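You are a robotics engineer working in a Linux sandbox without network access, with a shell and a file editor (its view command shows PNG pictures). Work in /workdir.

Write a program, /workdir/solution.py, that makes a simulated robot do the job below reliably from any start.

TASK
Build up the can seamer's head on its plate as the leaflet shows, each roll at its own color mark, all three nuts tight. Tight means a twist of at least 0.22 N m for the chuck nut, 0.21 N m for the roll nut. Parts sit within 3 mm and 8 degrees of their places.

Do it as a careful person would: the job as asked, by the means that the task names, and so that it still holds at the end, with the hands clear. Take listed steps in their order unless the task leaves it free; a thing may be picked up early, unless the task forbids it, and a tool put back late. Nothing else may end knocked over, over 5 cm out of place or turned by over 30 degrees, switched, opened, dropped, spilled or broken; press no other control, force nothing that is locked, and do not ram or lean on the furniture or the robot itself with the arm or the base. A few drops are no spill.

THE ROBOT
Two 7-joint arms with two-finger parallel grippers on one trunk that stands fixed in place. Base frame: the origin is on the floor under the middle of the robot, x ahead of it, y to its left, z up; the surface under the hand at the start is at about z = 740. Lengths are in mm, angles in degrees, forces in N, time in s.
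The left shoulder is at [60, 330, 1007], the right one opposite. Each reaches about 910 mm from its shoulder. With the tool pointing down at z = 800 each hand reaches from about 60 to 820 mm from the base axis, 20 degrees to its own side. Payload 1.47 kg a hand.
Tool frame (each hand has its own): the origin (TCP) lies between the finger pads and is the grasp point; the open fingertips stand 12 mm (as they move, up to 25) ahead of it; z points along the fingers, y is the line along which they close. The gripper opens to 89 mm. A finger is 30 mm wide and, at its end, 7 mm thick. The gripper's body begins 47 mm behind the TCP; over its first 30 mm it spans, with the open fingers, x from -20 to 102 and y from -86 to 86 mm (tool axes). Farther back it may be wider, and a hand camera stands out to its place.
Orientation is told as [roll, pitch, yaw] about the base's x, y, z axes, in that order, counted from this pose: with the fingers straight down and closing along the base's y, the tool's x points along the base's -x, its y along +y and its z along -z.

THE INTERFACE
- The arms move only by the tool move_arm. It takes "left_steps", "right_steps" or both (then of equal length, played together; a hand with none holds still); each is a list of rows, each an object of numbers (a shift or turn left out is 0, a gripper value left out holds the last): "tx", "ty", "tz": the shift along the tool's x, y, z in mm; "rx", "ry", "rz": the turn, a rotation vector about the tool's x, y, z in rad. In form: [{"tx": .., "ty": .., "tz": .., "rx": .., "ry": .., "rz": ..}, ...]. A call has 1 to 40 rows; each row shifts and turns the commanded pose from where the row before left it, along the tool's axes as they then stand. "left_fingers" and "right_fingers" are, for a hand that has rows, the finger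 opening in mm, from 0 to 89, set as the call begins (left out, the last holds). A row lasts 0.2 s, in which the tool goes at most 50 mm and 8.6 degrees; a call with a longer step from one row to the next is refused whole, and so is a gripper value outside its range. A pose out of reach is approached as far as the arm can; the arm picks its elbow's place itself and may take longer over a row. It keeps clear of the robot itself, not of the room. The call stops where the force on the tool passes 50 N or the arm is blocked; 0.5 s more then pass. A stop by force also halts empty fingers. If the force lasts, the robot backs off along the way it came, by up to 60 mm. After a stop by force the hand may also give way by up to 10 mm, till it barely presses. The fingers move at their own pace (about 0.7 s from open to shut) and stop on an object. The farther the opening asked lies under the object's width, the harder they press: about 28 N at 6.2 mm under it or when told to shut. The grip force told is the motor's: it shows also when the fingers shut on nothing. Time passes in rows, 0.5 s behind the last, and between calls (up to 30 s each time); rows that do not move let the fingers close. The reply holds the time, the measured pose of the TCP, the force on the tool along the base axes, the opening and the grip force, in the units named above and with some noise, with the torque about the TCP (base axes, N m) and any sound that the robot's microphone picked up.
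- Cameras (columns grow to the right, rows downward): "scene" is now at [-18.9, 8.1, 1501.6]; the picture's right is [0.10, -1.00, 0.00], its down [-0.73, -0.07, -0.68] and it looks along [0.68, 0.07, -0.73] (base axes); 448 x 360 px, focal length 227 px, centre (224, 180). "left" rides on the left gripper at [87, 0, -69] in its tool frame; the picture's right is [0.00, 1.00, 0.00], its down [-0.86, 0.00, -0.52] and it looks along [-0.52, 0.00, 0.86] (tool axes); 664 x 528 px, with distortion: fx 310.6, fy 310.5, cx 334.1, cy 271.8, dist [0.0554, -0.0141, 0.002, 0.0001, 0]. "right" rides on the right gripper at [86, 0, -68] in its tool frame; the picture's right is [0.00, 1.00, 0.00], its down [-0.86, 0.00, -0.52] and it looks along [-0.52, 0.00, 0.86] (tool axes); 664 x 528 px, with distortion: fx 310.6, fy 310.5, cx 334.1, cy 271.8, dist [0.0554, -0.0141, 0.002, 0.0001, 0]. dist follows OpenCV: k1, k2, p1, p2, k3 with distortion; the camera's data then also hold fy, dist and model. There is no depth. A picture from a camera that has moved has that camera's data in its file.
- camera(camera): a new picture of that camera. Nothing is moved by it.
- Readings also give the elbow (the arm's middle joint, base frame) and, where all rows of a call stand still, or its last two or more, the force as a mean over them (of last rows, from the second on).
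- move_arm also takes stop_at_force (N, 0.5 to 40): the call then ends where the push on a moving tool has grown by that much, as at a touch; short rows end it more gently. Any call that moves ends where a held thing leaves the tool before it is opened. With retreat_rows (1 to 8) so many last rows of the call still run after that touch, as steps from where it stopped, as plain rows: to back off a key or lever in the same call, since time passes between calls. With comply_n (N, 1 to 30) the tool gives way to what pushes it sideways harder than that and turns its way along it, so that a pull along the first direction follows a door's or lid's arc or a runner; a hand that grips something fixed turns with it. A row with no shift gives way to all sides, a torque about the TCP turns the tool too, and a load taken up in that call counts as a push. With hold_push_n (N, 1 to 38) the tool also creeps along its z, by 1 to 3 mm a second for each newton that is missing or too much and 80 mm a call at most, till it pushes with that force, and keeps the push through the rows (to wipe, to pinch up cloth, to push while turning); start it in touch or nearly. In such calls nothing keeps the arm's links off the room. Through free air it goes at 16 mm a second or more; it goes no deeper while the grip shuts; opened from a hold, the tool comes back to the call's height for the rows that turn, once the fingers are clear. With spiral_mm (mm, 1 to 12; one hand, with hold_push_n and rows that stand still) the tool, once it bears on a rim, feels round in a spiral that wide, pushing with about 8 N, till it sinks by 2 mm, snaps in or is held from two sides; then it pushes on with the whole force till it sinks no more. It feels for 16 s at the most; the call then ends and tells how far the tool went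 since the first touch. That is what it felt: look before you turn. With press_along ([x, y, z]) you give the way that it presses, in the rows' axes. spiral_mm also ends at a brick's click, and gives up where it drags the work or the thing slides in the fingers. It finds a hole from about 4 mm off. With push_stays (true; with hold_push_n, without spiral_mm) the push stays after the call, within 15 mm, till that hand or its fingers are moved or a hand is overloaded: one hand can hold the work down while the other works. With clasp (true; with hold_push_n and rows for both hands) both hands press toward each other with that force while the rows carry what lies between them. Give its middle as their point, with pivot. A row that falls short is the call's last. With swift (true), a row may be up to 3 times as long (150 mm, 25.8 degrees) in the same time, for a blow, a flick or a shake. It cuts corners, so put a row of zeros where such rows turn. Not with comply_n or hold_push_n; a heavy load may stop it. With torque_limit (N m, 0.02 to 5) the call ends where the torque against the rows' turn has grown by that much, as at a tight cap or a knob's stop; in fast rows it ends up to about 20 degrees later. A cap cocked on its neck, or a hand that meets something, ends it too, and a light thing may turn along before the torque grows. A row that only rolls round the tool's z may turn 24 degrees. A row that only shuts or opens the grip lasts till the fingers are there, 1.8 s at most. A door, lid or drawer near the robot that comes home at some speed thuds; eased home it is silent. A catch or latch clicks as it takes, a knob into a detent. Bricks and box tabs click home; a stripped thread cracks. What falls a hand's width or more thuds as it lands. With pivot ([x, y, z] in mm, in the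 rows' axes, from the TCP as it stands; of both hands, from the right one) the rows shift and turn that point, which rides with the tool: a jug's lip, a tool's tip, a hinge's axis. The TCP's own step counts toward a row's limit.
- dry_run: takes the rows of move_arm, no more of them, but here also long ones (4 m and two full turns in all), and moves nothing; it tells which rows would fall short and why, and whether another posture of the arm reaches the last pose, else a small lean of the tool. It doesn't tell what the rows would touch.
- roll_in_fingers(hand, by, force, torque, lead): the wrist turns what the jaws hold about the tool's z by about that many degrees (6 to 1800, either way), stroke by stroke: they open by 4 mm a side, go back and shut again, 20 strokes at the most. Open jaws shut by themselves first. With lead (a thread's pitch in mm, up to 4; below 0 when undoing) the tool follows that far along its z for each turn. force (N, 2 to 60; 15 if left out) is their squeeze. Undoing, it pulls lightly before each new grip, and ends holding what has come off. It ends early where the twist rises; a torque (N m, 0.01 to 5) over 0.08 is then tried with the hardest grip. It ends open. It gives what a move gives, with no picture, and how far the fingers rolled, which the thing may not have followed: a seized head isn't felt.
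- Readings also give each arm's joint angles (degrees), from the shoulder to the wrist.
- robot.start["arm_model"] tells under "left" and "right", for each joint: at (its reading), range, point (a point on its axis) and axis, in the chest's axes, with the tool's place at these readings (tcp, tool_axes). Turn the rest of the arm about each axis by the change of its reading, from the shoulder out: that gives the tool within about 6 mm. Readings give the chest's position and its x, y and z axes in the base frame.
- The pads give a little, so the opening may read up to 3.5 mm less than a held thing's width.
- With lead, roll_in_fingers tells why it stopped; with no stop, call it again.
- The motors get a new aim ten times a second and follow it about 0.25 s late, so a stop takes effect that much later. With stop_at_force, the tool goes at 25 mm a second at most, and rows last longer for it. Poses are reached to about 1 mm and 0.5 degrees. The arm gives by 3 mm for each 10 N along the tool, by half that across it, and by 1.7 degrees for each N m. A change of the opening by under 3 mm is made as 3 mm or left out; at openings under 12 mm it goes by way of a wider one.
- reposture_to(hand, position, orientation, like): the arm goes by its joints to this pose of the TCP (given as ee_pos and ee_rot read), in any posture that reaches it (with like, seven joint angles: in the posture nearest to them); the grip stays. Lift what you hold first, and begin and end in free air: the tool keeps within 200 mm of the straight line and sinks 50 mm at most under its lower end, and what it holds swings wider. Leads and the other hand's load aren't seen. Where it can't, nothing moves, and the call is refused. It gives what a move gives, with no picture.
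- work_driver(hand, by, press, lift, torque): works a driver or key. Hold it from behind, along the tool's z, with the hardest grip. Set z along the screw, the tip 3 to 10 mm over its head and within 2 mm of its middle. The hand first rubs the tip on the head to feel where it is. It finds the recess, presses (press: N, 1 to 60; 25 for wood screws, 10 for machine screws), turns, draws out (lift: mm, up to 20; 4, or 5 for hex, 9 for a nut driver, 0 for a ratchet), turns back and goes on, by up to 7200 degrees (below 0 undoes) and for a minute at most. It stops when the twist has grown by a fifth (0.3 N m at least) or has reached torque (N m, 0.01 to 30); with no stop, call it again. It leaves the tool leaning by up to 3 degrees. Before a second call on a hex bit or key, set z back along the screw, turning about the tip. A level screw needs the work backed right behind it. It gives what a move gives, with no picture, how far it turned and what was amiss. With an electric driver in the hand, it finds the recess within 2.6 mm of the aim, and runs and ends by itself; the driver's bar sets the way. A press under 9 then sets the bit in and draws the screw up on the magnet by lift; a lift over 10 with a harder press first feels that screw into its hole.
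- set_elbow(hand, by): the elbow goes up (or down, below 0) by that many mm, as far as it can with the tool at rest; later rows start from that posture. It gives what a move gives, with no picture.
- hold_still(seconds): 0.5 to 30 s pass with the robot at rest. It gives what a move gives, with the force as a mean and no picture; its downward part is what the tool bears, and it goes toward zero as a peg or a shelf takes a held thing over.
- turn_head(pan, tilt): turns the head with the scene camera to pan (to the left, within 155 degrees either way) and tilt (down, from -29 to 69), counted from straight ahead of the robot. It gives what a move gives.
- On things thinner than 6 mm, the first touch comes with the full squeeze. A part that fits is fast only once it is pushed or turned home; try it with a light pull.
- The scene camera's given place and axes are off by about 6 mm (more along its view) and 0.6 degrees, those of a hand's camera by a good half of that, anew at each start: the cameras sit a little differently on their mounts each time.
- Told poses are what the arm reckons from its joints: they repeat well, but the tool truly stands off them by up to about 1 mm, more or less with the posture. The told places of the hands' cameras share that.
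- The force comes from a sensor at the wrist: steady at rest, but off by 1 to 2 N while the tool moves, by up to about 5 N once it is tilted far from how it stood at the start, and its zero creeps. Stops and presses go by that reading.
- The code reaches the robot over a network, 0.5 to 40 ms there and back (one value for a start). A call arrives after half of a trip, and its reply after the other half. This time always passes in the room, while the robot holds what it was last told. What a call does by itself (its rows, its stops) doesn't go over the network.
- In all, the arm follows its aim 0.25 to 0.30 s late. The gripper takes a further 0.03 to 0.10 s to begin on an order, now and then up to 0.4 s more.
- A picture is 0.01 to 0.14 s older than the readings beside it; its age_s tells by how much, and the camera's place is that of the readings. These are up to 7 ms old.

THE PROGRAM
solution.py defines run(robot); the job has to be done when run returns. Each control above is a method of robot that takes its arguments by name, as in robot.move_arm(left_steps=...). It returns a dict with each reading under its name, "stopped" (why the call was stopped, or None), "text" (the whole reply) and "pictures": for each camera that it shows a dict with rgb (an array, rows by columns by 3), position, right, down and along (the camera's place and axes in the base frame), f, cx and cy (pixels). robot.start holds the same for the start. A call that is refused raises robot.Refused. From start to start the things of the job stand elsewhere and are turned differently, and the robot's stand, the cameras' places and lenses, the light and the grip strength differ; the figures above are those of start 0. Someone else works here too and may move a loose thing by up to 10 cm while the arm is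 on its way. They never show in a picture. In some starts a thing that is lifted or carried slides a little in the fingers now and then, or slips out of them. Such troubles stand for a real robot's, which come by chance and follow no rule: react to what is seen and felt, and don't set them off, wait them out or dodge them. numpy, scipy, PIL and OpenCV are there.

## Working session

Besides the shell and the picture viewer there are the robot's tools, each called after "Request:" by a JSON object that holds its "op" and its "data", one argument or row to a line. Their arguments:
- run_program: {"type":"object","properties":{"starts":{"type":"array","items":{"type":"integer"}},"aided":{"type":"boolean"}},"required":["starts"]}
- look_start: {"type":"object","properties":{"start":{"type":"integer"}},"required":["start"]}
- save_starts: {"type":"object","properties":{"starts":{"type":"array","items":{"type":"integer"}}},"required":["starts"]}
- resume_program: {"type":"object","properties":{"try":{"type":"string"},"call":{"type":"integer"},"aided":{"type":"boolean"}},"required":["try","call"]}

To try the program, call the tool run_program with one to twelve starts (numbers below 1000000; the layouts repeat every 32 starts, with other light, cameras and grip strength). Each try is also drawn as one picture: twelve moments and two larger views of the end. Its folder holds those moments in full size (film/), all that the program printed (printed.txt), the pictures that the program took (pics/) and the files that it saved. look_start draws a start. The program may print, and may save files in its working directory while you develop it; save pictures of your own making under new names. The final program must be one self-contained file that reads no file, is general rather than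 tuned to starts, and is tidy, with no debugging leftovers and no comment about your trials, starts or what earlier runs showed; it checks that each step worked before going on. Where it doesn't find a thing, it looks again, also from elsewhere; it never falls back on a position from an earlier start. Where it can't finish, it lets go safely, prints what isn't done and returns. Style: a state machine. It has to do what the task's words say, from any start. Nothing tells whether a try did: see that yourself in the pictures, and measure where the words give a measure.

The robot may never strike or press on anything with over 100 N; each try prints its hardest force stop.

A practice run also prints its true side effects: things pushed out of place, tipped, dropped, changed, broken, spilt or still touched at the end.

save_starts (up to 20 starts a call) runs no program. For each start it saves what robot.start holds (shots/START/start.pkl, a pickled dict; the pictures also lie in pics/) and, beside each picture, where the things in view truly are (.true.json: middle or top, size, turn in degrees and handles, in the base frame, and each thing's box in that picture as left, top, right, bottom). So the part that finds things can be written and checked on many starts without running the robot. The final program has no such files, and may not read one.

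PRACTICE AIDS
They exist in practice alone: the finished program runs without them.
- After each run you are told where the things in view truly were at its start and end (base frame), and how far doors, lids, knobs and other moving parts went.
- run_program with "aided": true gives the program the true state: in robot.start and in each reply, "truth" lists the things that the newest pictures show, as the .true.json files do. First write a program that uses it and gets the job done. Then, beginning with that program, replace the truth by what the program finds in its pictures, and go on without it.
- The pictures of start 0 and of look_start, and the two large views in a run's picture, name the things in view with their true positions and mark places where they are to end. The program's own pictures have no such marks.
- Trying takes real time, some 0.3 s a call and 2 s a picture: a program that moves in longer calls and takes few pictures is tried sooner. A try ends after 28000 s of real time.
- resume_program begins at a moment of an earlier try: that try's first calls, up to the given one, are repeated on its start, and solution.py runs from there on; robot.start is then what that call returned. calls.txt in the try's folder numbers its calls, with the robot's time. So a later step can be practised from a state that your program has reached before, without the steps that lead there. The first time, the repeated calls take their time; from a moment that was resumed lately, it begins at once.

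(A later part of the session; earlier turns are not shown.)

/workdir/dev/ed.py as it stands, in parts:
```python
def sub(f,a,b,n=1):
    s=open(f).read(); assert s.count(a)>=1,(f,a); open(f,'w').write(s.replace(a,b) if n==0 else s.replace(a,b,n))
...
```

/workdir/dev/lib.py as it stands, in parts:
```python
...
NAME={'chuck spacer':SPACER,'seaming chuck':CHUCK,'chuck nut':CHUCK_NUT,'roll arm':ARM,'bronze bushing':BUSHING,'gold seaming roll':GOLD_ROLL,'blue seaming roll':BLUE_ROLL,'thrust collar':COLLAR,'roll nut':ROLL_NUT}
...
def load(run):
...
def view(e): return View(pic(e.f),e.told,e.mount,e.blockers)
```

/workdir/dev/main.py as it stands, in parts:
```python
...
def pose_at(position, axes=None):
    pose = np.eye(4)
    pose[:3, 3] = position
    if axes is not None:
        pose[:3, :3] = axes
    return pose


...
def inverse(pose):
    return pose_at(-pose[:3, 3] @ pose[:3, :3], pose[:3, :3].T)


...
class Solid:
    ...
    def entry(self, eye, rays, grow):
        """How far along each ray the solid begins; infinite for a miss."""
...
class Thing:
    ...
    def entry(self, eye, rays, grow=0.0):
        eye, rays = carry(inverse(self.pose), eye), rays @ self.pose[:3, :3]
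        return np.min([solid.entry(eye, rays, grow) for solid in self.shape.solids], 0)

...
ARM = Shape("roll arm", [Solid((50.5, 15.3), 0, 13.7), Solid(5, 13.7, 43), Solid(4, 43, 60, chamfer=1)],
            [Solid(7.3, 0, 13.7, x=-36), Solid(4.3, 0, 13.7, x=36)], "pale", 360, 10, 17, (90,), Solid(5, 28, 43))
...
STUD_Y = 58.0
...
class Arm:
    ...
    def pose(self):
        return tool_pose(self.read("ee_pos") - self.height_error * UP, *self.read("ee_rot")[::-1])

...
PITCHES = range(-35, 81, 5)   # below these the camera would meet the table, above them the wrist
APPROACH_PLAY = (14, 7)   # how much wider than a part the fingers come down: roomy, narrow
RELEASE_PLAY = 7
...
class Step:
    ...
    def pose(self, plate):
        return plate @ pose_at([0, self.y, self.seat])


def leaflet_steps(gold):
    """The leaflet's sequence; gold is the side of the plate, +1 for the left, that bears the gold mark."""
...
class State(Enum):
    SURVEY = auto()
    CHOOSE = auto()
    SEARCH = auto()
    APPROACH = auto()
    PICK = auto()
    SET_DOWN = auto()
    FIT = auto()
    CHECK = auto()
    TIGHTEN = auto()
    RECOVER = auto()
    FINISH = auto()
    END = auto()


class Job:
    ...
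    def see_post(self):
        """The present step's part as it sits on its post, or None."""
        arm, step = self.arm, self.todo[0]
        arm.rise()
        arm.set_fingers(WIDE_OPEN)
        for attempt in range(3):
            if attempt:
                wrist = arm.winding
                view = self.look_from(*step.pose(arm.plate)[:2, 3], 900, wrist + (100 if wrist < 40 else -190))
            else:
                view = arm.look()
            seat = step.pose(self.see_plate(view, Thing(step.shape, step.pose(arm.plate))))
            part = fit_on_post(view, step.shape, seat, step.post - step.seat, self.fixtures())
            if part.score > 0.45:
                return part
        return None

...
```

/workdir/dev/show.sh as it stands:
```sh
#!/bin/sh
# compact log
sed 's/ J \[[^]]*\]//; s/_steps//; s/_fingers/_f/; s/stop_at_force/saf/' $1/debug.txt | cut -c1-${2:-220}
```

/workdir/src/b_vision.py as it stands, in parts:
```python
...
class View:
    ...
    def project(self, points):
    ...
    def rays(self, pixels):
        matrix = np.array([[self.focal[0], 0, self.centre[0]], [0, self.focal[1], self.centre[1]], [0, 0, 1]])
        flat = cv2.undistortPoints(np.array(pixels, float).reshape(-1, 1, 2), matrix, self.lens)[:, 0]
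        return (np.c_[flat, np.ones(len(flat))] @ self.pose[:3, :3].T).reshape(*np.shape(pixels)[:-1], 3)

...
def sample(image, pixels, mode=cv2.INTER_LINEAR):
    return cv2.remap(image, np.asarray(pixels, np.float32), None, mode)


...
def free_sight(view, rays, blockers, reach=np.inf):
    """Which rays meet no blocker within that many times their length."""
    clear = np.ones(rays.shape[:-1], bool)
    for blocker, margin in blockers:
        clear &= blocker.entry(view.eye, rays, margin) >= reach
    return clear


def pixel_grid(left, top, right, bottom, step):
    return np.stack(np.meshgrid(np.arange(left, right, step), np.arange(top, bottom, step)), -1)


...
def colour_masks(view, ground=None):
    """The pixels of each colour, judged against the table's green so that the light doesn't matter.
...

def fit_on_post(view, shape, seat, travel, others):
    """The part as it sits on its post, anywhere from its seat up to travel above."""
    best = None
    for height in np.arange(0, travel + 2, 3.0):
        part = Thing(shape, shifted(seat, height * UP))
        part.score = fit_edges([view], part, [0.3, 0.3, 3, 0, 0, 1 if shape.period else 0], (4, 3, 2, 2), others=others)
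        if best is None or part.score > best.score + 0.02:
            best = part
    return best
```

View /workdir/runs/019_start43/film.png

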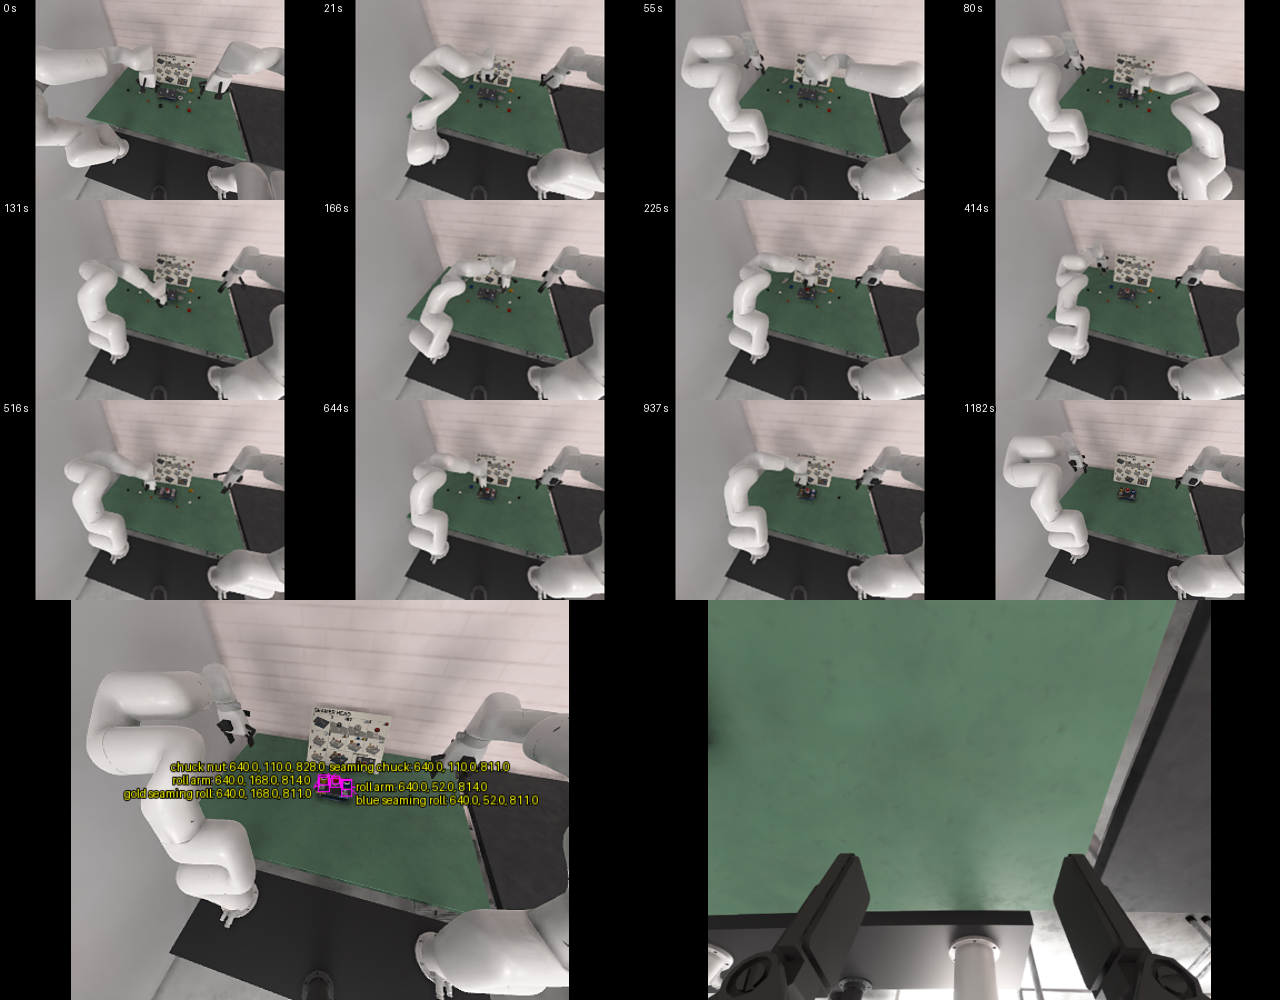

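```bash
cd /workdir; for r in runs/019_*; do echo $r $(grep -E '^[A-Z_]+ ' $r/debug.txt | awk '{print $1}' | sed 's/SET_DOWN/D/;s/SEARCH/S/;s/CHOOSE//;s/APPROACH/a/;s/PICK/p/;s/FIT/F/;s/CHECK/c/;s/TIGHTEN/T/;s/RECOVER/R/' | tr -d '\n') $(grep twist $r/debug.txt | grep -v '#' | awk '{print $2}'); done
```

```text
runs/019_start43 SURVEYapFcapFcapFcTcTcTcapFcpFcapFcapRapFcapFcapDapFcapFcapFRapFcapFcapFcTcTcTcapFcTcTcTcFINISH 0.340 0.310 0.310
runs/019_start44 SURVEYapFcapFcapFcTcTcTcapFcapFcaaapFcapDapFcapFcapFcapFcapFcapFcTcTcTcapFcTcTcTcFINISH 0.310 0.310 0.310
runs/019_start45 SURVEYapFcapFcapFcTcTcTcapRapFcapFcapFcapFcapFcapRapFcapFcapFcapFcTcTcTcapFcTcTcTcFINISH 0.360 0.340 0.260
runs/019_start46 SURVEYapFcapFcapFcTcTcTcapFcapFcapFcapFcapFcapFcapFcapFcapRapFcTcTcTcapFcTcTcTcFINISH 0.320 0.380 0.360
runs/019_start47 SURVEYapFcapFcapFcTcTcTcapRapRapFcapDapFcapFRapFcapFcapFcapFcapFcapFcapFcTcTcTcapFcTcTcTcFINISH 0.310 0.320 0.330
runs/019_start76 SURVEYapFcapFcapFcTcTcTcapFcapFcapFcapDapFcapFcapFcapFcapFcapFcTcTcTcapFcTcTcTcFINISH 0.350 0.320 0.320
runs/019_start77 SURVEYapFcapFcapFcTcTcTcapFcapFcapFRcSaapFcSapFcapFcapFcapFcSapFcapFcTcTcTcTcapFcTcTcTcFINISH 0.320 0.220 0.330 0.330
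runs/019_start78 SURVEYapRapFcapFcapFcTcTcTcapFcapFcapFcapFcapFcapFcapFcapFcapFcTcTcTcapFcTcTcTcFINISH 0.350 0.330 0.310
runs/019_start79 SURVEYapFcapFcapFcTcTcTcapFcapDapFcapFcapFcapFcapFcapFcapFcapFcTcTcTcapFcTcTcTcFINISH 0.320 0.350 0.340
runs/019_start96 SURVEYapFcapFcSapRapFcTcTcTcapFRapFcapFcapFcapFcapFcapFcapFcapFcapFcTcTcTcapFcTcTcTcFINISH 0.320 0.340 0.310
runs/019_start97 SURVEYapFcapFcapFcTcTcTcapFcapFcapFcapRSapDapFcapDapFcapDapFcapFcapFcapFcTcTcTcapFcTcTcTcTcFINISH 0.340 0.340 0.220 0.320
runs/019_start98 SURVEYapFcapFcapFcTcTcTcapFcapDapFcapFcapFcapFcapFcapFDapFcapFcapFcTcTcTcapFcTcTcTcFINISH 0.310 0.370 0.370
```

```bash
cd /workdir; dev/show.sh runs/019_start77 200 | awk '/^FIT bushing/ && !f {f=1} f' | head -120
```

```text
FIT bushing #145 t487
    #146 t489 glide<travel l {'left': 11} [643.4, 96.5, 887.8] [0.0, 0.2, 124.1] w 0.0 F [0.2, 0.2, -0.1] T [-0.03, 0.02, 0.0] stopped in row 7 (left hand): the held thing left the tool; the commanded
  !! Dropped the bushing slipped out
RECOVER bushing #146 t489
CHECK bushing #146 t489
    #147 t490 set_f<see_post l {'left': 1, 'left_fingers': 89.0} [643.4, 96.6, 887.7] [0.0, 0.2, 124.1] w 88.8 F [0.2, 0.0, -0.2] T [0.0, 0.02, 0.01]  
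  plate sup 0.71 [-0.03  0.15]
  post #148 sup 0.38 [ 0.03  0.   -1.34]
    #149 t494 glide<travel l {'left': 17, 'left_f': 89.0} [639.9, 67.4, 900.5] [0.1, 0.1, -138.3] w 88.8 F [0.1, 0.0, 0.0] T [0.0, 0.01, 0.0]  
  plate sup 0.55 [ 0.12 -0.15]
  post #150 sup 0.33 [ 0.08 -0.02 -1.25]
    #151 t501 glide<travel l {'left': 29, 'left_f': 89.0} [640.4, 67.3, 900.6] [0.2, -0.2, 31.6] w 88.8 F [0.2, 0.2, 0.0] T [-0.03, 0.03, 0.0]  
  plate sup 0.69 [-0.31  0.15]
  post #152 sup 0.41 [ 0.05 -0.03 14.31]
SEARCH bushing #152 t501
    #153 t503 glide<travel l {'left': 6, 'left_f': 89.0} [639.8, 67.8, 960.4] [-0.2, 0.3, 35.6] w 88.8 F [0.1, -0.2, 0.0] T [0.03, 0.01, 0.0]  
  seen #154 [('thrust collar', 555, 236, 0.92), ('roll nut', 674, -164, 0.83)]
    #155 t510 glide<travel l {'left': 20, 'left_f': 89.0} [640.3, 67.9, 960.4] [0.2, -0.2, 155.5] w 88.8 F [0.4, 0.1, 0.1] T [-0.03, 0.05, 0.0]  
  seen #156 [('thrust collar', 555, 236, 0.92), ('thrust collar', 466, -176, 0.89), ('blue roll', 674, 300, 0.86), ('bushing', 617, -121, ('T104', -19), 0.62)]
CHOOSE bushing #156 t510
  grip right bushing [ 607.84 -117.45  754.09] cost 46 [160.72 -20.     0.  ] False
APPROACH bushing #156 t510
    #157 t522 glide<travel l {'left': 15, 'left_f': 89.0} [589.5, 429.4, 1001.4] [0.1, 0.1, -169.3] w 88.8 F [0.1, -0.1, 0.0] T [0.0, 0.01, 0.02]  
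    #158 t527 glide<travel r {'right': 20, 'right_f': 89.0} [623.7, -122.5, 840.6] [-0.1, -20.0, 161.1] w 88.8 F [0.1, -0.3, 0.2] T [0.05, 0.02, -0.02]  
  seen #159 [('roll nut', 674, -163, 0.78), ('bushing', 618, -117, 0.72)]
CHOOSE bushing #159 t527
  grip right bushing [ 618.05 -117.26  740.  ] cost 8 [-80.   5.   0.] True
APPROACH bushing #159 t527
    #160 t532 rise<travel r {'right': 6} [623.7, -122.6, 884.5] [-0.1, -20.0, 161.1] w 88.8 F [0.0, -0.1, 0.7] T [0.02, -0.03, -0.02]  
    #161 t537 glide<travel r {'right': 25, 'right_f': 89.0} [617.4, -117.9, 838.8] [-0.1, 4.9, -80.3] w 88.8 F [-0.2, -0.1, 0.6] T [0.01, -0.02, -0.01]  
  seen #162 [('thrust collar', 466, -175, 0.89), ('roll nut', 673, -164, 0.85), ('bushing', 618, -118, 0.77)]
PICK bushing #162 t537
    #163 t541 glide<pick r {'right': 5, 'right_f': 32.0} [617.5, -117.9, 838.9] [-0.1, 4.9, -80.3] w 31.6 F [-0.4, -0.4, 0.9] T [0.04, -0.05, -0.01]  
    #164 t545 feel_to<pick r {'right': 17, 'saf': 8} [618.0, -117.2, 774.1] [0.0, 4.9, -79.8] w 31.6 F [-0.4, -0.2, 0.9] T [0.04, -0.07, 0.0]  
    #165 t546 set_f<pick r {'right': 1, 'right_fingers': 0.0} [617.8, -117.3, 773.6] [-0.1, 4.9, -79.8] w 18.1 F [-0.5, -0.2, 0.7] T [0.01, -0.08, -0.02]  
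    #166 t549 rise<pick r {'right': 9} [617.6, -117.8, 890.3] [0.0, 5.0, -79.8] w 18.1 F [-0.2, -0.2, 0.0] T [0.03, -0.02, -0.01]  
FIT bushing #166 t549
    #167 t551 glide<travel r {'right': 10} [640.4, 68.8, 889.0] [0.0, 5.0, -109.8] w 18.1 F [-0.3, 0.0, 0.1] T [-0.01, -0.04, -0.01]  
  held #168 sup 0.68 [0. 0. 0.] [0. 0. 0.]
  plate sup 0.65 [ 0.05 -0.05]
    #169 t554 glide<fit r {'right': 9} [640.2, 69.2, 882.2] [0.0, 4.9, -109.8] w 18.1 F [-0.4, -0.5, 0.3] T [0.07, -0.04, -0.01]  
    #170 t560 feel_to<lower r {'right': 27, 'saf': 8} [640.3, 68.0, 831.3] [0.0, 5.0, -109.8] w 18.1 F [-0.2, -0.3, 0.5] T [0.03, -0.03, -0.02]  
    #171 t561 set_f<let_go r {'right': 1, 'right_fingers': 25.0} [640.2, 68.0, 831.4] [0.0, 5.0, -110.3] w 24.8 F [-0.4, -0.4, 0.6] T [0.03, -0.06, -0.01]  
CHECK bushing #171 t561
    #172 t563 rise<see_post r {'right': 6} [640.0, 68.4, 882.2] [0.0, 5.0, -110.3] w 24.8 F [-0.5, -0.1, 0.5] T [0.01, -0.07, -0.03]  
    #173 t564 set_f<see_post r {'right': 1, 'right_fingers': 89.0} [640.0, 68.3, 882.1] [0.0, 5.0, -110.3] w 88.8 F [-0.4, -0.1, 0.6] T [0.02, -0.04, -0.02]  
  plate sup 0.55 [-0.06  0.02]
  post #174 sup 0.73 [ 0.04 -0.06  0.91]
CHOOSE bushing #174 t564
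  grip right bushing [ 617.6  -118.15  740.  ] cost 8 [-80.   5.   0.] True
SEARCH bushing #174 t564
    #175 t569 glide<travel r {'right': 18, 'right_f': 89.0} [592.1, -410.7, 1000.1] [0.0, -0.2, -153.3] w 88.8 F [-0.2, -0.2, 0.5] T [0.03, -0.01, -0.02]  
    #176 t572 glide<travel l {'left': 16, 'left_f': 89.0} [639.2, 10.3, 960.1] [0.0, -0.2, 151.3] w 88.8 F [0.1, 0.2, 0.1] T [-0.03, 0.01, 0.01]  
  seen #177 [('thrust collar', 466, -176, 0.92), ('blue roll', 674, 300, 0.86), ('roll nut', 673, -164, 0.81)]
    #178 t579 glide<travel l {'left': 20, 'left_f': 89.0} [639.4, 10.1, 960.2] [0.0, 0.0, 31.0] w 88.8 F [0.2, 0.1, -0.1] T [-0.02, 0.02, 0.01]  
  seen #179 [('thrust collar', 555, 236, 0.93), ('blue roll', 674, 300, 0.84), ('gold roll', 797, -186, 0.83), ('roll nut', 674, -164, 0.81)]
    #180 t588 glide<travel l {'left': 35, 'left_f': 89.0} [639.7, 9.8, 959.7] [-0.1, 0.0, -89.2] w 88.8 F [0.0, 0.1, 0.0] T [-0.02, 0.01, 0.01]  
  seen #181 [('roll nut', 673, -165, 0.87), ('bushing', 647, 126, 0.74)]
CHOOSE bushing #181 t588
  grip left bushing [646.58 125.71 740.  ] cost 18 [-90.  -5.   0.] True
APPROACH bushing #181 t588
    #182 t595 glide<travel l {'left': 13, 'left_f': 89.0} [647.0, 125.8, 838.5] [0.2, -4.7, -90.0] w 88.8 F [0.0, 0.0, 0.1] T [-0.01, 0.0, 0.0]  
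  seen #183 [('bushing', 647, 125, 0.79)]
PICK bushing #183 t595
    #184 t599 glide<pick l {'left': 5, 'left_f': 32.0} [647.9, 124.7, 838.3] [0.2, -4.8, -90.0] w 31.6 F [-0.1, 0.2, -0.1] T [-0.04, -0.02, 0.01]  
    #185 t603 feel_to<pick l {'left': 17, 'saf': 8} [647.6, 124.5, 774.1] [0.2, -4.8, -90.0] w 31.6 F [0.1, -0.1, 0.1] T [0.02, 0.01, 0.01]  
    #186 t604 set_f<pick l {'left': 1, 'left_fingers': 0.0} [647.6, 124.5, 774.0] [0.2, -5.3, -90.0] w 18.1 F [-0.1, -0.1, 0.0] T [-0.01, -0.02, 0.01]  
    #187 t607 rise<pick l {'left': 9} [647.3, 124.5, 889.7] [-0.2, -4.9, -90.0] w 18.1 F [-0.1, 0.0, -0.6] T [-0.02, -0.02, 0.0]  
FIT bushing #187 t607
    #188 t609 glide<travel l {'left': 9} [639.8, -49.1, 890.3] [0.3, -5.3, -109.8] w 18.1 F [0.1, 0.1, -0.4] T [-0.02, 0.01, 0.01]  
  held #189 sup 0.69 [0. 0. 0.] [0. 0. 0.]
  plate sup 0.77 [-0.01  0.34]
    #190 t612 glide<fit l {'left': 9} [640.3, -48.6, 883.5] [0.3, -5.3, -110.3] w 18.1 F [-0.1, 0.1, -0.3] T [-0.01, -0.02, 0.01]  
    #191 t618 feel_to<lower l {'left': 27, 'saf': 8} [640.4, -48.4, 831.9] [0.3, -5.3, -110.3] w 18.1 F [-0.2, -0.1, -0.2] T [0.01, -0.03, 0.01]  
    #192 t619 set_f<let_go l {'left': 1, 'left_fingers': 25.0} [640.4, -48.3, 831.9] [0.3, -5.3, -110.3] w 24.8 F [-0.3, -0.1, 0.2] T [0.01, -0.04, 0.01]  
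CHECK bushing #192 t619
    #193 t621 rise<see_post l {'left': 6} [640.2, -47.7, 882.9] [0.3, -5.3, -110.3] w 24.8 F [0.0, -0.1, 0.1] T [0.01, -0.01, 0.01]  
    #194 t622 set_f<see_post l {'left': 1, 'left_fingers': 89.0} [640.2, -47.7, 882.8] [0.3, -5.3, -110.3] w 88.8 F [0.0, -0.2, -0.1] T [0.02, -0.01, 0.01]  
  plate sup 0.72 [0.21 0.42]
  post #195 sup 0.68 [ 0.23 -0.11 -0.07]
CHOOSE gold roll #195 t622
  grip right gold roll [ 797.1  -185.74  740.  ] cost 17 [-170.   10.    0.] True
APPROACH gold roll #195 t622
    #196 t627 glide<travel l {'left': 18, 'left_f': 89.0} [589.3, 429.6, 999.1] [0.2, -0.2, -66.5] w 88.8 F [0.1, -0.1, -0.1] T [0.0, 0.0, 0.01]  
    #197 t631 glide<travel r {'right': 19, 'right_f': 89.0} [797.7, -184.9, 839.7] [0.0, 10.0, -169.5] w 88.8 F [-0.2, -0.3, 0.7] T [0.04, -0.01, 0.0]  
  seen #198 [('roll nut', 673, -163, 0.81), ('gold roll', 798, -186, 0.81)]
PICK gold roll #198 t631
    #199 t634 glide<pick r {'right': 5, 'right_f': 58.8} [797.7, -184.8, 839.5] [0.0, 10.0, -170.0] w 58.8 F [-0.5, -0.3, 0.5] T [0.04, -0.05, 0.0]  
    #200 t638 feel_to<pick r {'right': 17, 'saf': 8} [797.2, -185.5, 774.1] [0.0, 9.9, -170.0] w 58.8 F [-0.5, -0.2, 0.8] T [0.02, -0.05, 0.0]  
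    #201 t639 set_f<pick r {'right': 1, 'right_fingers': 0.0} [797.2, -185.5, 774.4] [0.1, 9.9, -170.0] w 45.2 F [-0.5, -0.2, 0.8] T [0.02, -0.05, 0.0]  
    #202 t642 rise<pick r {'right': 9} [797.8, -185.3, 890.2] [0.1, 10.0, -170.0] w 45.2 F [-0.4, -0.1, -1.3] T [0.01, -0.04, -0.01]  
FIT gold roll #202 t642
    #203 t645 glide<travel r {'right': 13} [639.3, 67.2, 890.8] [-0.2, 9.7, -120.0] w 45.2 F [-0.3, -0.3, -1.2] T [0.03, -0.02, -0.01]  
  held #204 sup 0.68 [0. 0. 0.] [0. 0. 0.]
  plate sup 0.70 [-0.35 -0.39]
    #205 t647 glide<fit r {'right': 9} [639.6, 67.3, 883.4] [0.3, 9.9, -119.9] w 45.2 F [-0.3, 0.0, -1.0] T [-0.02, -0.02, -0.02]  
    #206 t653 feel_to<lower r {'right': 24, 'saf': 8} [640.5, 68.1, 837.5] [0.2, 10.0, -119.9] w 45.2 F [-0.8, -0.9, 3.1] T [0.02, 0.09, 0.01]  
    #207 t655 set_f<let_go r {'right': 1, 'right_fingers': 51.8} [640.5, 68.1, 837.5] [0.3, 9.9, -120.0] w 51.7 F [0.0, -0.1, 0.3] T [0.01, 0.02, 0.0]  
CHECK gold roll #207 t655
    #208 t656 rise<see_post r {'right': 6} [639.8, 68.1, 880.8] [0.3, 9.9, -119.9] w 51.7 F [-0.3, 0.0, 0.5] T [-0.01, -0.04, -0.02]  
    #209 t658 set_f<see_post r {'right': 1, 'right_fingers': 89.0} [639.9, 68.1, 880.7] [0.3, 9.9, -119.9] w 88.3 F [-0.4, -0.1, 0.4] T [0.01, -0.05, -0.02]  
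  plate sup 0.72 [-0.03 -0.3 ]
  post #210 sup 0.57 [ 0.27  0.49 -0.86]
CHOOSE blue roll #210 t658
  grip left blue roll [673.72 300.5  740.  ] cost 2 [180.   0.   0.] True
APPROACH blue roll #210 t658
    #211 t662 glide<travel r {'right': 18, 'right_f': 89.0} [588.0, -410.8, 999.0] [-0.5, -0.1, -163.1] w 88.3 F [-0.2, 0.1, 0.4] T [-0.01, -0.03, -0.01]  
    #212 t668 glide<travel l {'left': 24, 'left_f': 89.0} [672.8, 300.5, 836.8] [0.3, -0.2, -179.8] w 88.8 F [0.0, 0.3, 0.3] T [-0.05, -0.01, 0.01]  
  seen #213 [('blue roll', 675, 301, 0.83), ('roll nut', 483, 348, 0.82)]
PICK blue roll #213 t668
    #214 t670 glide<pick l {'left': 5, 'left_f': 58.8} [674.9, 300.3, 837.3] [-0.1, -0.2, -179.8] w 58.8 F [0.0, 0.2, 0.4] T [-0.04, -0.02, 0.01]  
    #215 t674 feel_to<pick l {'left': 17, 'saf': 8} [674.9, 300.1, 770.5] [-0.1, -0.2, -179.8] w 58.8 F [-0.2, 0.2, 0.3] T [-0.04, -0.03, 0.01]  
    #216 t676 set_f<pick l {'left': 1, 'left_fingers': 0.0} [674.8, 300.3, 770.5] [-0.1, -0.2, 179.8] w 45.2 F [-0.1, 0.3, 0.4] T [-0.06, -0.01, 0.01]  
    #217 t678 rise<pick l {'left': 9} [674.5, 300.6, 885.8] [-0.2, -0.2, 179.8] w 45.2 F [-0.2, 0.1, -1.7] T [-0.02, -0.03, 0.0]  
FIT blue roll #217 t678
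    #218 t682 glide<travel l {'left': 14} [640.2, -48.7, 888.0] [-0.1, 0.4, 119.9] w 45.2 F [0.0, 0.3, -1.3] T [-0.05, 0.01, 0.01]  
  held #219 sup 0.63 [0. 0. 0.] [0. 0. 0.]
  plate sup 0.69 [-0.23  0.44]
    #220 t684 glide<fit l {'left': 9} [640.7, -48.7, 880.3] [-0.3, 0.0, 119.9] w 45.2 F [-0.2, 0.2, -1.2] T [-0.04, -0.03, 0.01]  
    #221 t690 feel_to<lower l {'left': 25, 'saf': 8} [641.3, -48.3, 833.4] [-0.3, 0.0, 119.9] w 45.2 F [-0.5, 0.2, -0.4] T [-0.02, -0.05, 0.01]  
```

```bash
cd /workdir; for s in 45 77 97; do echo == $s; dev/show.sh runs/019_start$s 260 | grep -B19 -E 'twist 0.2' | sed 's/\[[-0-9. ,]*\] \[[-0-9. ,]*\] w/w/' | cut -c1-200; done
```

```text
== 45
    #311 t1069 feel_to<tighten r {'right': 8, 'saf': 8} w 39.1 F [0.6, -0.4, 0.1] T [0.04, 0.08, -0.01]  
    #312 t1082 tighten<run r {'by': 875.0725356096882, 'force': 15, 'torque': 0.26, 'lead': 1.25} w 42.0 F [0.6, -0.3, -0.1] T [0.0, 0.09, -0.01] the twist at the wrist rose to the torque asked for {'
    #313 t1084 set_f<feel_twist r {'right': 1, 'right_fingers': 0.0} w 27.6 F [0.8, -0.6, -0.1] T [0.04, 0.12, -0.01]  
    #314 t1085 feel_twist<_tw r {'right': 2} w 27.6 F [0.5, -0.5, 0.1] T [0.0, 0.08, 0.1]  
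    #315 t1086 feel_twist<_tw r {'right': 2} w 27.6 F [0.4, -0.5, 0.2] T [-0.01, 0.07, 0.17]  
    #316 t1086 feel_twist<_tw r {'right': 2} w 27.6 F [0.8, -0.3, 0.0] T [-0.01, 0.09, 0.23]  
    #317 t1088 feel_twist<_tw r {'right': 2} w 27.6 F [1.0, -0.4, -0.1] T [-0.01, 0.1, 0.25]  
    #318 t1088 feel_twist<_tw r {'right': 2} w 27.6 F [0.7, -0.3, -0.1] T [-0.04, 0.09, 0.2]  
    #319 t1089 feel_twist<_tw r {'right': 2} w 28.1 F [0.8, -0.2, -0.2] T [-0.04, 0.08, 0.2]  
    #320 t1090 feel_twist<_tw r {'right': 2} w 28.1 F [1.2, -0.4, -0.1] T [-0.02, 0.11, 0.19]  
    #321 t1091 feel_twist<_tw r {'right': 2} w 28.1 F [1.0, -0.5, -0.1] T [0.02, 0.09, 0.19]  
    #322 t1092 feel_twist<_tw r {'right': 2} w 28.1 F [0.8, -0.4, 0.1] T [0.0, 0.1, 0.17]  
    #323 t1093 feel_twist<_tw r {'right': 2} w 28.1 F [0.6, -0.4, -0.1] T [0.0, 0.04, 0.18]  
    #324 t1094 feel_twist<_tw r {'right': 2} w 28.1 F [0.4, -0.4, 0.1] T [0.02, 0.03, 0.19]  
    #325 t1095 feel_twist<_tw r {'right': 2} w 28.1 F [0.3, 0.0, 0.3] T [-0.03, 0.03, 0.17]  
    #326 t1096 feel_twist<_tw r {'right': 2} w 28.1 F [0.1, 0.0, 0.3] T [-0.04, 0.02, 0.16]  
    #327 t1097 feel_twist<_tw r {'right': 2} w 28.1 F [0.4, 0.0, 0.1] T [-0.04, 0.05, 0.14]  
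    #328 t1098 feel_twist<_tw r {'right': 2} w 28.1 F [0.5, 0.2, 0.2] T [-0.04, 0.07, 0.13]  
    #329 t1099 set_f<feel_twist r {'right': 1, 'right_fingers': 39.6} w 39.1 F [0.6, -0.2, 0.2] T [0.0, 0.07, -0.01]  
  twist 0.260
== 77
    #287 t948 feel_to<tighten l {'left': 8, 'saf': 8} w 39.6 F [-0.4, -0.2, 0.3] T [0.03, -0.04, 0.0]  
    #288 t961 tighten<run l {'by': 707.1356703077909, 'force': 15, 'torque': 0.26, 'lead': 1.25} w 42.0 F [-0.4, -0.1, 0.2] T [0.01, -0.05, 0.0] the twist at the wrist rose to the torque asked for {'f
    #289 t962 set_f<feel_twist l {'left': 1, 'left_fingers': 0.0} w 28.0 F [-0.4, 0.0, 0.3] T [-0.01, -0.05, 0.0]  
    #290 t963 feel_twist<_tw l {'left': 2} w 28.0 F [0.0, -0.3, 0.3] T [-0.02, -0.1, 0.09]  
    #291 t964 feel_twist<_tw l {'left': 2} w 28.0 F [-1.5, 0.2, 0.9] T [0.03, -0.03, 0.15]  
    #292 t965 feel_twist<_tw l {'left': 2} w 28.0 F [-0.6, -0.1, 0.1] T [0.02, -0.1, 0.22]  
    #293 t966 feel_twist<_tw l {'left': 2} w 28.0 F [-1.2, -0.2, 0.5] T [0.02, -0.06, 0.22]  
    #294 t967 feel_twist<_tw l {'left': 2} w 28.0 F [-0.8, -0.2, 0.2] T [0.0, -0.08, 0.2]  
    #295 t968 feel_twist<_tw l {'left': 2} w 28.0 F [-0.8, -0.4, 0.4] T [0.04, -0.07, 0.19]  
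    #296 t969 feel_twist<_tw l {'left': 2} w 28.0 F [-0.8, -0.5, 0.2] T [0.04, -0.07, 0.2]  
    #297 t970 feel_twist<_tw l {'left': 2} w 28.0 F [-0.5, -0.3, 0.2] T [0.0, -0.02, 0.16]  
    #298 t971 feel_twist<_tw l {'left': 2} w 28.0 F [-0.5, -0.2, 0.1] T [0.01, -0.05, 0.17]  
    #299 t972 feel_twist<_tw l {'left': 2} w 28.0 F [-0.3, -0.1, 0.1] T [-0.01, -0.03, 0.15]  
    #300 t973 feel_twist<_tw l {'left': 2} w 28.0 F [-0.5, 0.0, 0.1] T [0.01, -0.06, 0.14]  
    #301 t974 feel_twist<_tw l {'left': 2} w 28.0 F [-0.5, 0.0, 0.3] T [0.01, -0.06, 0.13]  
    #302 t975 feel_twist<_tw l {'left': 2} w 27.6 F [-0.5, -0.1, 0.3] T [0.02, -0.07, 0.11]  
    #303 t976 feel_twist<_tw l {'left': 2} w 27.6 F [-0.5, -0.1, 0.4] T [0.0, -0.08, 0.1]  
    #304 t977 feel_twist<_tw l {'left': 2} w 27.6 F [-0.4, 0.0, 0.1] T [-0.02, -0.07, 0.08]  
    #305 t978 set_f<feel_twist l {'left': 1, 'left_fingers': 39.6} w 39.6 F [-0.5, 0.0, 0.1] T [0.01, -0.07, 0.0]  
  twist 0.220
== 97
    #347 t1198 feel_to<tighten l {'left': 8, 'saf': 8} w 39.6 F [-0.1, -0.8, -0.3] T [0.11, -0.02, 0.0]  
    #348 t1212 tighten<run l {'by': 784.4020881535906, 'force': 15, 'torque': 0.26, 'lead': 1.25} w 41.9 F [-0.1, -0.8, -0.4] T [0.11, -0.03, -0.01] the twist at the wrist rose to the torque asked for
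    #349 t1213 set_f<feel_twist l {'left': 1, 'left_fingers': 0.0} w 28.1 F [-0.2, -0.7, -0.3] T [0.09, -0.04, -0.01]  
    #350 t1214 feel_twist<_tw l {'left': 2} w 28.1 F [-0.1, -0.9, -0.4] T [0.08, -0.01, 0.06]  
    #351 t1215 feel_twist<_tw l {'left': 2} w 28.1 F [-0.2, -0.8, -0.4] T [0.09, -0.06, 0.13]  
    #352 t1216 feel_twist<_tw l {'left': 2} w 28.1 F [0.2, -0.8, -0.5] T [0.11, 0.0, 0.21]  
    #353 t1217 feel_twist<_tw l {'left': 2} w 28.1 F [0.0, -0.9, -0.4] T [0.13, -0.03, 0.21]  
    #354 t1218 feel_twist<_tw l {'left': 2} w 28.1 F [0.0, -1.0, -0.5] T [0.15, -0.02, 0.18]  
    #355 t1219 feel_twist<_tw l {'left': 2} w 28.1 F [-0.1, -0.6, -0.3] T [0.08, -0.03, 0.18]  
    #356 t1220 feel_twist<_tw l {'left': 2} w 28.1 F [-0.2, -0.5, -0.3] T [0.06, -0.04, 0.16]  
    #357 t1220 feel_twist<_tw l {'left': 2} w 27.5 F [-0.4, -0.6, -0.5] T [0.09, -0.07, 0.16]  
    #358 t1222 feel_twist<_tw l {'left': 2} w 27.5 F [-0.3, -0.6, -0.5] T [0.1, -0.06, 0.13]  
    #359 t1222 feel_twist<_tw l {'left': 2} w 27.5 F [-0.1, -0.8, -0.9] T [0.1, -0.03, 0.12]  
    #360 t1223 feel_twist<_tw l {'left': 2} w 27.5 F [-0.1, -0.9, -0.7] T [0.13, -0.04, 0.08]  
    #361 t1224 feel_twist<_tw l {'left': 2} w 27.5 F [0.1, -0.8, -0.5] T [0.09, -0.01, 0.11]  
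    #362 t1225 feel_twist<_tw l {'left': 2} w 27.5 F [0.0, -0.8, -0.4] T [0.14, -0.02, 0.06]  
    #363 t1226 feel_twist<_tw l {'left': 2} w 27.2 F [0.2, -0.9, -0.3] T [0.14, -0.01, 0.05]  
    #364 t1227 feel_twist<_tw l {'left': 2} w 27.2 F [0.1, -0.6, -0.1] T [0.09, -0.04, 0.09]  
    #365 t1228 set_f<feel_twist l {'left': 1, 'left_fingers': 39.6} w 39.6 F [-0.1, -0.8, -0.4] T [0.12, -0.03, -0.01]  
  twist 0.220
```

```bash
cd /workdir; cat dev/lib.py; cat dev/t27.py; ls runs/019_start77 runs/019_start77/pics | head -20; du -sh runs
```

```text
import glob,json,os,sys,time,types
_src=''.join(open(f).read() for f in sorted(glob.glob('/workdir/src/[a-y]_*.py')))
open('/workdir/dev/main.py','w').write(_src)
from main import *
import main
R0=np.diag([-1.,1,-1])
def pic(f):
    f=f.replace('.png',''); d=json.load(open(f+'.json')); d['rgb']=cv2.imread(f+'.png')[:,:,::-1].copy(); return d
def tour(st):
    D=f'/workdir/runs/007_start{st}/'; L=[json.loads(l) for l in open(D+'log.jsonl')]
    fs=[f for f in sorted(glob.glob(D+'pics/*.png')) if '/000_' not in f]; out={'left':[],'right':[]}
    for f,l in zip(fs,L):
        T=pose_at(l['pos'],Rotation.from_euler('xyz',l['rot'],degrees=True).as_matrix()@R0)
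        d=pic(f); v=View(d,camera_pose(d),blockers=[(Thing(hand_shape(89),T),2.5)]); v.tool=T; v.truth=l['truth']; v.f=f; out[l['h']].append(v)
    d=pic(D+'pics/000_scene'); out['scene']=View(d,camera_pose(d)); return out
TOURS=[1,2,4,6,7,8,10,11,12,13]
def draw(v,things,half=None,n=400,others=(),C=None):
    th=things[0]; C=carry(th.pose,[0,0,th.shape.height/3]) if C is None else C; c=v.project(C)
    h=(half or th.shape.solids[0].half[:2].max()*1.35+12)*310/np.linalg.norm(v.eye-C); s=n/(2*h)
    M=np.array([[-s,0,n/2+s*c[0]],[0,-s,n/2+s*c[1]]]); im=cv2.warpAffine(v.image,M,(n,n),flags=cv2.INTER_CUBIC)
    im=(255*(np.clip(im,0,255)/255)**.75).astype(np.uint8)
    for th in things:
        P,_=th.edges(v.eye,max(1.5,4*np.linalg.norm(v.eye-C)/310),v.blockers+[(o,0) for o in list(others)+things if o is not th])
        for a in v.project(carry(th.pose,P)): cv2.circle(im,tuple((M@[*a,1]*16).astype(int).tolist()),14,(0,255,255),-1,cv2.LINE_AA,4)
    return im
def sheet(ims,cols,f='/workdir/pics/a.png'):
    ims=list(ims)
    while len(ims)%cols: ims.append(ims[0]*0)
    cv2.imwrite(f,np.vstack([np.hstack(ims[i:i+cols]) for i in range(0,len(ims),cols)])[:,:,::-1])
np.set_printoptions(precision=2,suppress=True,linewidth=200)
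NAME={'chuck spacer':SPACER,'seaming chuck':CHUCK,'chuck nut':CHUCK_NUT,'roll arm':ARM,'bronze bushing':BUSHING,'gold seaming roll':GOLD_ROLL,'blue seaming roll':BLUE_ROLL,'thrust collar':COLLAR,'roll nut':ROLL_NUT}
import pickle
def truths(ts):
    out=[]
    for t in ts:
        if t['name'] in NAME:
            s=NAME[t['name']]; p=pose_at([*t['centre'][:2],t['foot_top_z'][0]],turn(t['yaw']+90))
            if not any(gap(p,o.pose)<3 and o.shape is s for o in out): out.append(Thing(s,p))
    return out
def caltour(st):
    t=tour(st); cal=pickle.load(open('/workdir/dev/cal2.pkl','rb'))
    if st==6: t['right']=t['right'][1:]
    for h in('left','right'):
        for v in t[h]: v.told=v.tool@cal[st,h][2]; v.remount(cal[st,h][0])
    ts=[x for h in('left','right') for v in t[h] for x in (v.truth or [])]
    lf=[x for x in ts if x['name']=='leaflet'][0]; R=turn(lf['yaw']+90)
    t['leaflet']=Thing(LEAFLET,pose_at([*(np.array(lf['centre'])-R[:,0]*96.5)[:2],740],R@turn(LEAFLET_LEAN,[0,1,0])))
    t['parts']=truths(ts); t['plate']=Thing(PLATE,cal[st,'left'][1]); return t
SH={s.name:s for s in (*PARTS,PLATE,PEDESTAL,LEAFLET)}
def load(run):
    D='/workdir/runs/'+run+'/'; R,F=pickle.load(open(D+'rec.pkl','rb'))
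    fs=[f for f in sorted(glob.glob(D+'pics/*.png'),key=lambda f:int(f.split('/')[-1].split('_')[0])) if '/000_' not in f]
    ns=[i+1 for i,r in enumerate(R) if r[0]=='camera']; files=dict(zip(ns,fs)); out=[]
    eyes={n:np.array(json.load(open(f[:-4]+'.json'))['position']) for n,f in files.items()}
    for kind,n,told,mount,bl,things,others in F:
        if np.linalg.norm(eyes[n]-told[:3,3])>9: n=min((k for k in eyes if k<=n),key=lambda k:np.linalg.norm(eyes[k]-told[:3,3]))
        out.append(types.SimpleNamespace(kind=kind,n=n,f=files[n],told=told,mount=mount,run=run,reply=R[n-1][2],side=R[n-1][1]['camera'],
            blockers=[(Thing(hand_shape(round(w)),p),m) for _,p,m,w in bl],things=[Thing(SH[s],p) for s,p in things],
            others=[Thing(SH[s] if s in SH else hand_shape(89),p) for s,p in others]))
    return R,out
def view(e): return View(pic(e.f),e.told,e.mount,e.blockers)
# upright regression: every recorded parts picture against the truth
from lib import *
from collections import defaultdict
from multiprocessing import Pool
def one(run):
    R,F=load(run); out=[]
    for e in [e for e in F if e.kind=='parts']:
        tr=[t for t in e.reply.get('truth') or [] if t['name'] in NAME]
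        if any(t.get('tilt',0)>20 for t in tr): continue
        v=view(e); done=[o.shape for o in e.others]; t0=time.time()
        ps=find_parts(v,PARTS,dict.fromkeys(PARTS,TUM),e.others); dt=time.time()-t0
        T=[t for t in truths(tr) if t.pose[2,3]<745]
        for t in T:
            d=np.linalg.norm(t.middle-v.eye); P=t.skin
            clear=v.inside(v.project(P),10).all() and free_sight(v,P-v.eye,v.blockers+[(o,3) for o in e.others+[x for x in T if x is not t]]).all()
            m=[p for p in ps if p.apart(t)<15]
            if clear and d<480: out.append((t.shape.name,'near' if d<230 else 'far','miss' if not m else 'ok' if m[0].shape is t.shape and not m[0].rest else 'wrong',gap(m[0].pose,t.pose) if m else 0,run,e.n,m and (m[0].shape.name,m[0].rest)))
        for p in ps:
            if all(p.apart(t)>15 for t in T): out.append((p.shape.name,'near' if np.linalg.norm(p.middle-v.eye)<230 else 'far','ghost',0,run,e.n,(p.middle.round(),p.rest,round(p.score,2))))
        out.append(('time','','ok',dt,run,e.n,0))
    return out
TUM=int(sys.argv[1])
if __name__=='__main__':
    with Pool(2) as p: out=sum(p.map(one,sys.argv[2:],1),[])
    D=defaultdict(list)
    for o in out: D[o[:2]].append(o)
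    for k,L in sorted(D.items()): print('%-14s %-4s'%k,{r:sum(o[2]==r for o in L) for r in('ok','miss','wrong','ghost')},'err',np.percentile([o[3] for o in L if o[2]=='ok'] or [0],[50,99]))
    for o in [o for o in out if o[2] in('wrong','ghost')][:25]: print(o)
runs/019_start77:
calls.txt
debug.txt
film
film.png
pics
printed.txt
rec.pkl
solution.py

runs/019_start77/pics:
000_left.json
000_left.png
000_right.json
000_right.png
000_scene.json
000_scene.png
006_scene.json
006_scene.png
008_left.json
2.3G	runs
```

```bash
cd /workdir/dev; cat > t32.py <<'E'
# scores of parts on their posts, against the scores on posts that are still empty
from lib import *
from collections import defaultdict
from multiprocessing import Pool
def colour(v,part,others):
    rows,columns=v.image.shape[:2]
    pix=v.project(part.skin); 
    mask=colour_masks(v)[part.shape.colour]
    lo,hi=pix.min(0),pix.max(0); g=pixel_grid(*lo,*hi,2); rays=v.rays(g)
    d=part.entry(v.eye,rays); own=np.isfinite(d)
    own&=free_sight(v,rays*np.where(own,d,1)[...,None],v.blockers+[(o,0.) for o in others],0.995)
    return sample(mask.astype(np.float32),g)[own].mean() if own.any() else -1
def one(run):
    R,F=load(run); out=[]
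    for e in [e for e in F if e.kind=='post']:
        part,seat=e.things; v=view(e); plate=e.others[0].pose; done=e.others[3:]
        gold=1
        for t in done+[seat]:
            if t.shape is ARM: gold=np.sign((inverse(plate)@t.pose)[1,3]); break
        steps=leaflet_steps(gold); k=len(done); st=steps[k]
        tr=[t for t in e.reply.get('truth') or [] if NAME.get(t['name']) is st.shape and np.linalg.norm(np.array(t['centre'][:2])-seat.pose[:2,3])<6]
        pl=seat.pose@inverse(pose_at([0,st.y,st.seat]))
        p=fit_on_post(v,st.shape,seat.pose,st.post-st.seat,e.others)
        out.append((st.shape.name,'there' if tr else 'unsure',p.score,colour(v,p,e.others),run,e.n,p.pose[2,3]-seat.pose[2,3]))
        if not tr or (st.pitch and p.pose[2,3]-seat.pose[2,3]>2): continue
        for y in (0,STUD_Y,-STUD_Y):
            nx=next((s for s in steps[k+1:] if s.y==y),None)
            if nx and (y==st.y or (y and st.y==0 and nx.shape is ARM)):
                q=fit_on_post(v,nx.shape,nx.pose(pl),nx.post-nx.seat,e.others+[p])
                out.append((nx.shape.name,'empty',q.score,colour(v,q,e.others+[p]),run,e.n,q.pose[2,3]-nx.pose(pl)[2,3]))
    return out
if __name__=='__main__':
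    with Pool(2) as p: out=sum(p.map(one,sys.argv[1:],1),[])
    pickle.dump(out,open('/tmp/t32.pkl','wb'))
    D=defaultdict(list)
    for o in out: D[o[:2]].append(o)
    for k,L in sorted(D.items()): print('%-14s %-6s %3d'%(*k,len(L)),'edges',np.percentile([o[2] for o in L],[0,5,50,95,100]),'colour',np.percentile([o[3] for o in L],[0,5,50,95,100]))
E
time python t32.py $(cd ../runs; ls -d 019_* 016_*)
```

```text
blue roll      empty   24 edges [0.23 0.24 0.29 0.35 0.38] colour [0. 0. 0. 0. 0.]
blue roll      there   24 edges [0.49 0.55 0.66 0.71 0.73] colour [0.83 0.84 0.88 0.95 0.95]
bushing        empty   49 edges [0.23 0.27 0.33 0.39 0.46] colour [0.   0.   0.   0.   0.01]
bushing        there   48 edges [0.62 0.64 0.75 0.8  0.81] colour [0.76 0.77 0.81 0.83 0.85]
bushing        unsure   6 edges [0.28 0.29 0.34 0.4  0.41] colour [0. 0. 0. 0. 0.]
chuck nut      empty   24 edges [0.16 0.19 0.26 0.32 0.33] colour [0. 0. 0. 0. 0.]
chuck nut      there   96 edges [0.68 0.72 0.77 0.8  0.83] colour [0.88 0.88 0.9  0.94 0.95]
chuck spacer   there   24 edges [0.53 0.65 0.75 0.85 0.89] colour [0.96 0.97 0.98 1.   1.  ]
gold roll      empty   24 edges [0.22 0.25 0.29 0.38 0.41] colour [0. 0. 0. 0. 0.]
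gold roll      there   24 edges [0.5  0.57 0.67 0.73 0.74] colour [0.76 0.78 0.82 0.91 0.92]
roll arm       empty  192 edges [0.06 0.09 0.2  0.31 0.38] colour [0.   0.   0.04 0.12 0.18]
roll arm       there   49 edges [0.65 0.69 0.81 0.87 0.88] colour [0.65 0.67 0.76 0.88 0.91]
roll nut       empty   48 edges [0.35 0.35 0.4  0.49 0.52] colour [0.01 0.02 0.08 0.28 0.31]
roll nut       there  193 edges [0.59 0.63 0.74 0.8  0.83] colour [0.66 0.73 0.9  0.95 0.97]
seaming chuck  empty   24 edges [0.15 0.16 0.2  0.32 0.35] colour [0.01 0.01 0.03 0.11 0.19]
seaming chuck  there   24 edges [0.7  0.71 0.74 0.77 0.78] colour [0.74 0.74 0.76 0.81 0.82]
thrust collar  empty   48 edges [0.23 0.25 0.3  0.38 0.4 ] colour [0.03 0.04 0.09 0.25 0.33]
thrust collar  there   48 edges [0.65 0.67 0.73 0.77 0.8 ] colour [0.74 0.76 0.83 0.91 0.92]
real	1m20.829s
user	2m34.752s
sys	0m3.054s
```

```bash
cd /workdir/dev; cat ed.py; cat > /tmp/e1.py <<'E'
from ed import *
sub(V,'''def fit_on_post(view, shape, seat, travel, others):
    """The part as it sits on its post, anywhere from its seat up to travel above."""
''','''def colour_share(view, part, others):
    """How much of what should be in sight of a part has its colour."""
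    outline = view.project(part.skin)
    pixels = pixel_grid(*outline.min(0), *outline.max(0), 2)
    rays = view.rays(pixels)
    depth = part.entry(view.eye, rays)
    own = np.isfinite(depth) & free_sight(view, rays, view.blockers + [(other, 0.0) for other in others], 0.995 * depth)
    mask = colour_masks(view)[part.shape.colour].astype(np.float32)
    return sample(mask, pixels)[own].sum() / max(own.sum(), 1)


def fit_on_post(view, shape, seat, travel, others):
    """The part as it sits on its post, anywhere from its seat up to travel above; scored by edges and colour."""
''')
sub(V,'''        if best is None or part.score > best.score + 0.02:
            best = part
    return best''','''        if best is None or part.score > best.score + 0.02:
            best = part
    return Thing(shape, best.pose, (best.score + colour_share(view, best, others)) / 2)''')
sub(J,"if part.score > 0.45:","if part.score > 0.53:")
E
cp /tmp/e1.py e1.py; python e1.py; rm e1.py; time python t32.py $(cd ../runs; ls -d 019_* 016_* 017_* 018_*) | cut -c1-70
```

```text
def sub(f,a,b,n=1):
    s=open(f).read(); assert s.count(a)>=1,(f,a); open(f,'w').write(s.replace(a,b) if n==0 else s.replace(a,b,n))
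def between(f,a,b,new):
    s=open(f).read(); i=s.index(a); j=s.index(b,i) if b else len(s); open(f,'w').write(s[:i]+new+s[j:])
G,V,M,P,J,Z=['/workdir/src/'+f for f in('a_geometry.py','b_vision.py','c_motion.py','d_plan.py','e_job.py','z_debug.py')]
blue roll      empty   27 edges [0.11 0.12 0.14 0.18 0.19] colour [0. 
blue roll      there   26 edges [0.72 0.72 0.77 0.8  0.8 ] colour [0.8
bushing        empty   57 edges [0.12 0.13 0.16 0.2  0.23] colour [0. 
bushing        there   54 edges [0.71 0.72 0.78 0.81 0.83] colour [0.7
bushing        unsure   6 edges [0.14 0.14 0.17 0.2  0.2 ] colour [0. 
chuck nut      empty   30 edges [0.08 0.09 0.13 0.16 0.16] colour [0. 
chuck nut      there  120 edges [0.79 0.81 0.84 0.86 0.88] colour [0.8
chuck spacer   there   32 edges [0.76 0.82 0.87 0.93 0.93] colour [0.9
gold roll      empty   27 edges [0.11 0.12 0.14 0.19 0.21] colour [0. 
gold roll      there   26 edges [0.69 0.7  0.75 0.79 0.79] colour [0.7
roll arm       empty  244 edges [0.04 0.05 0.12 0.19 0.24] colour [0. 
roll arm       there   57 edges [0.67 0.71 0.79 0.82 0.83] colour [0.6
roll nut       empty   48 edges [0.18 0.19 0.25 0.35 0.37] colour [0.0
roll nut       there  193 edges [0.68 0.72 0.81 0.86 0.88] colour [0.6
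seaming chuck  empty   32 edges [0.09 0.09 0.13 0.2  0.29] colour [0.0
seaming chuck  there   30 edges [0.73 0.74 0.76 0.77 0.79] colour [0.7
thrust collar  empty   52 edges [0.15 0.16 0.2  0.29 0.32] colour [0.0
thrust collar  there   48 edges [0.73 0.74 0.78 0.82 0.84] colour [0.7
real	1m33.000s
user	2m55.860s
sys	0m5.928s
```

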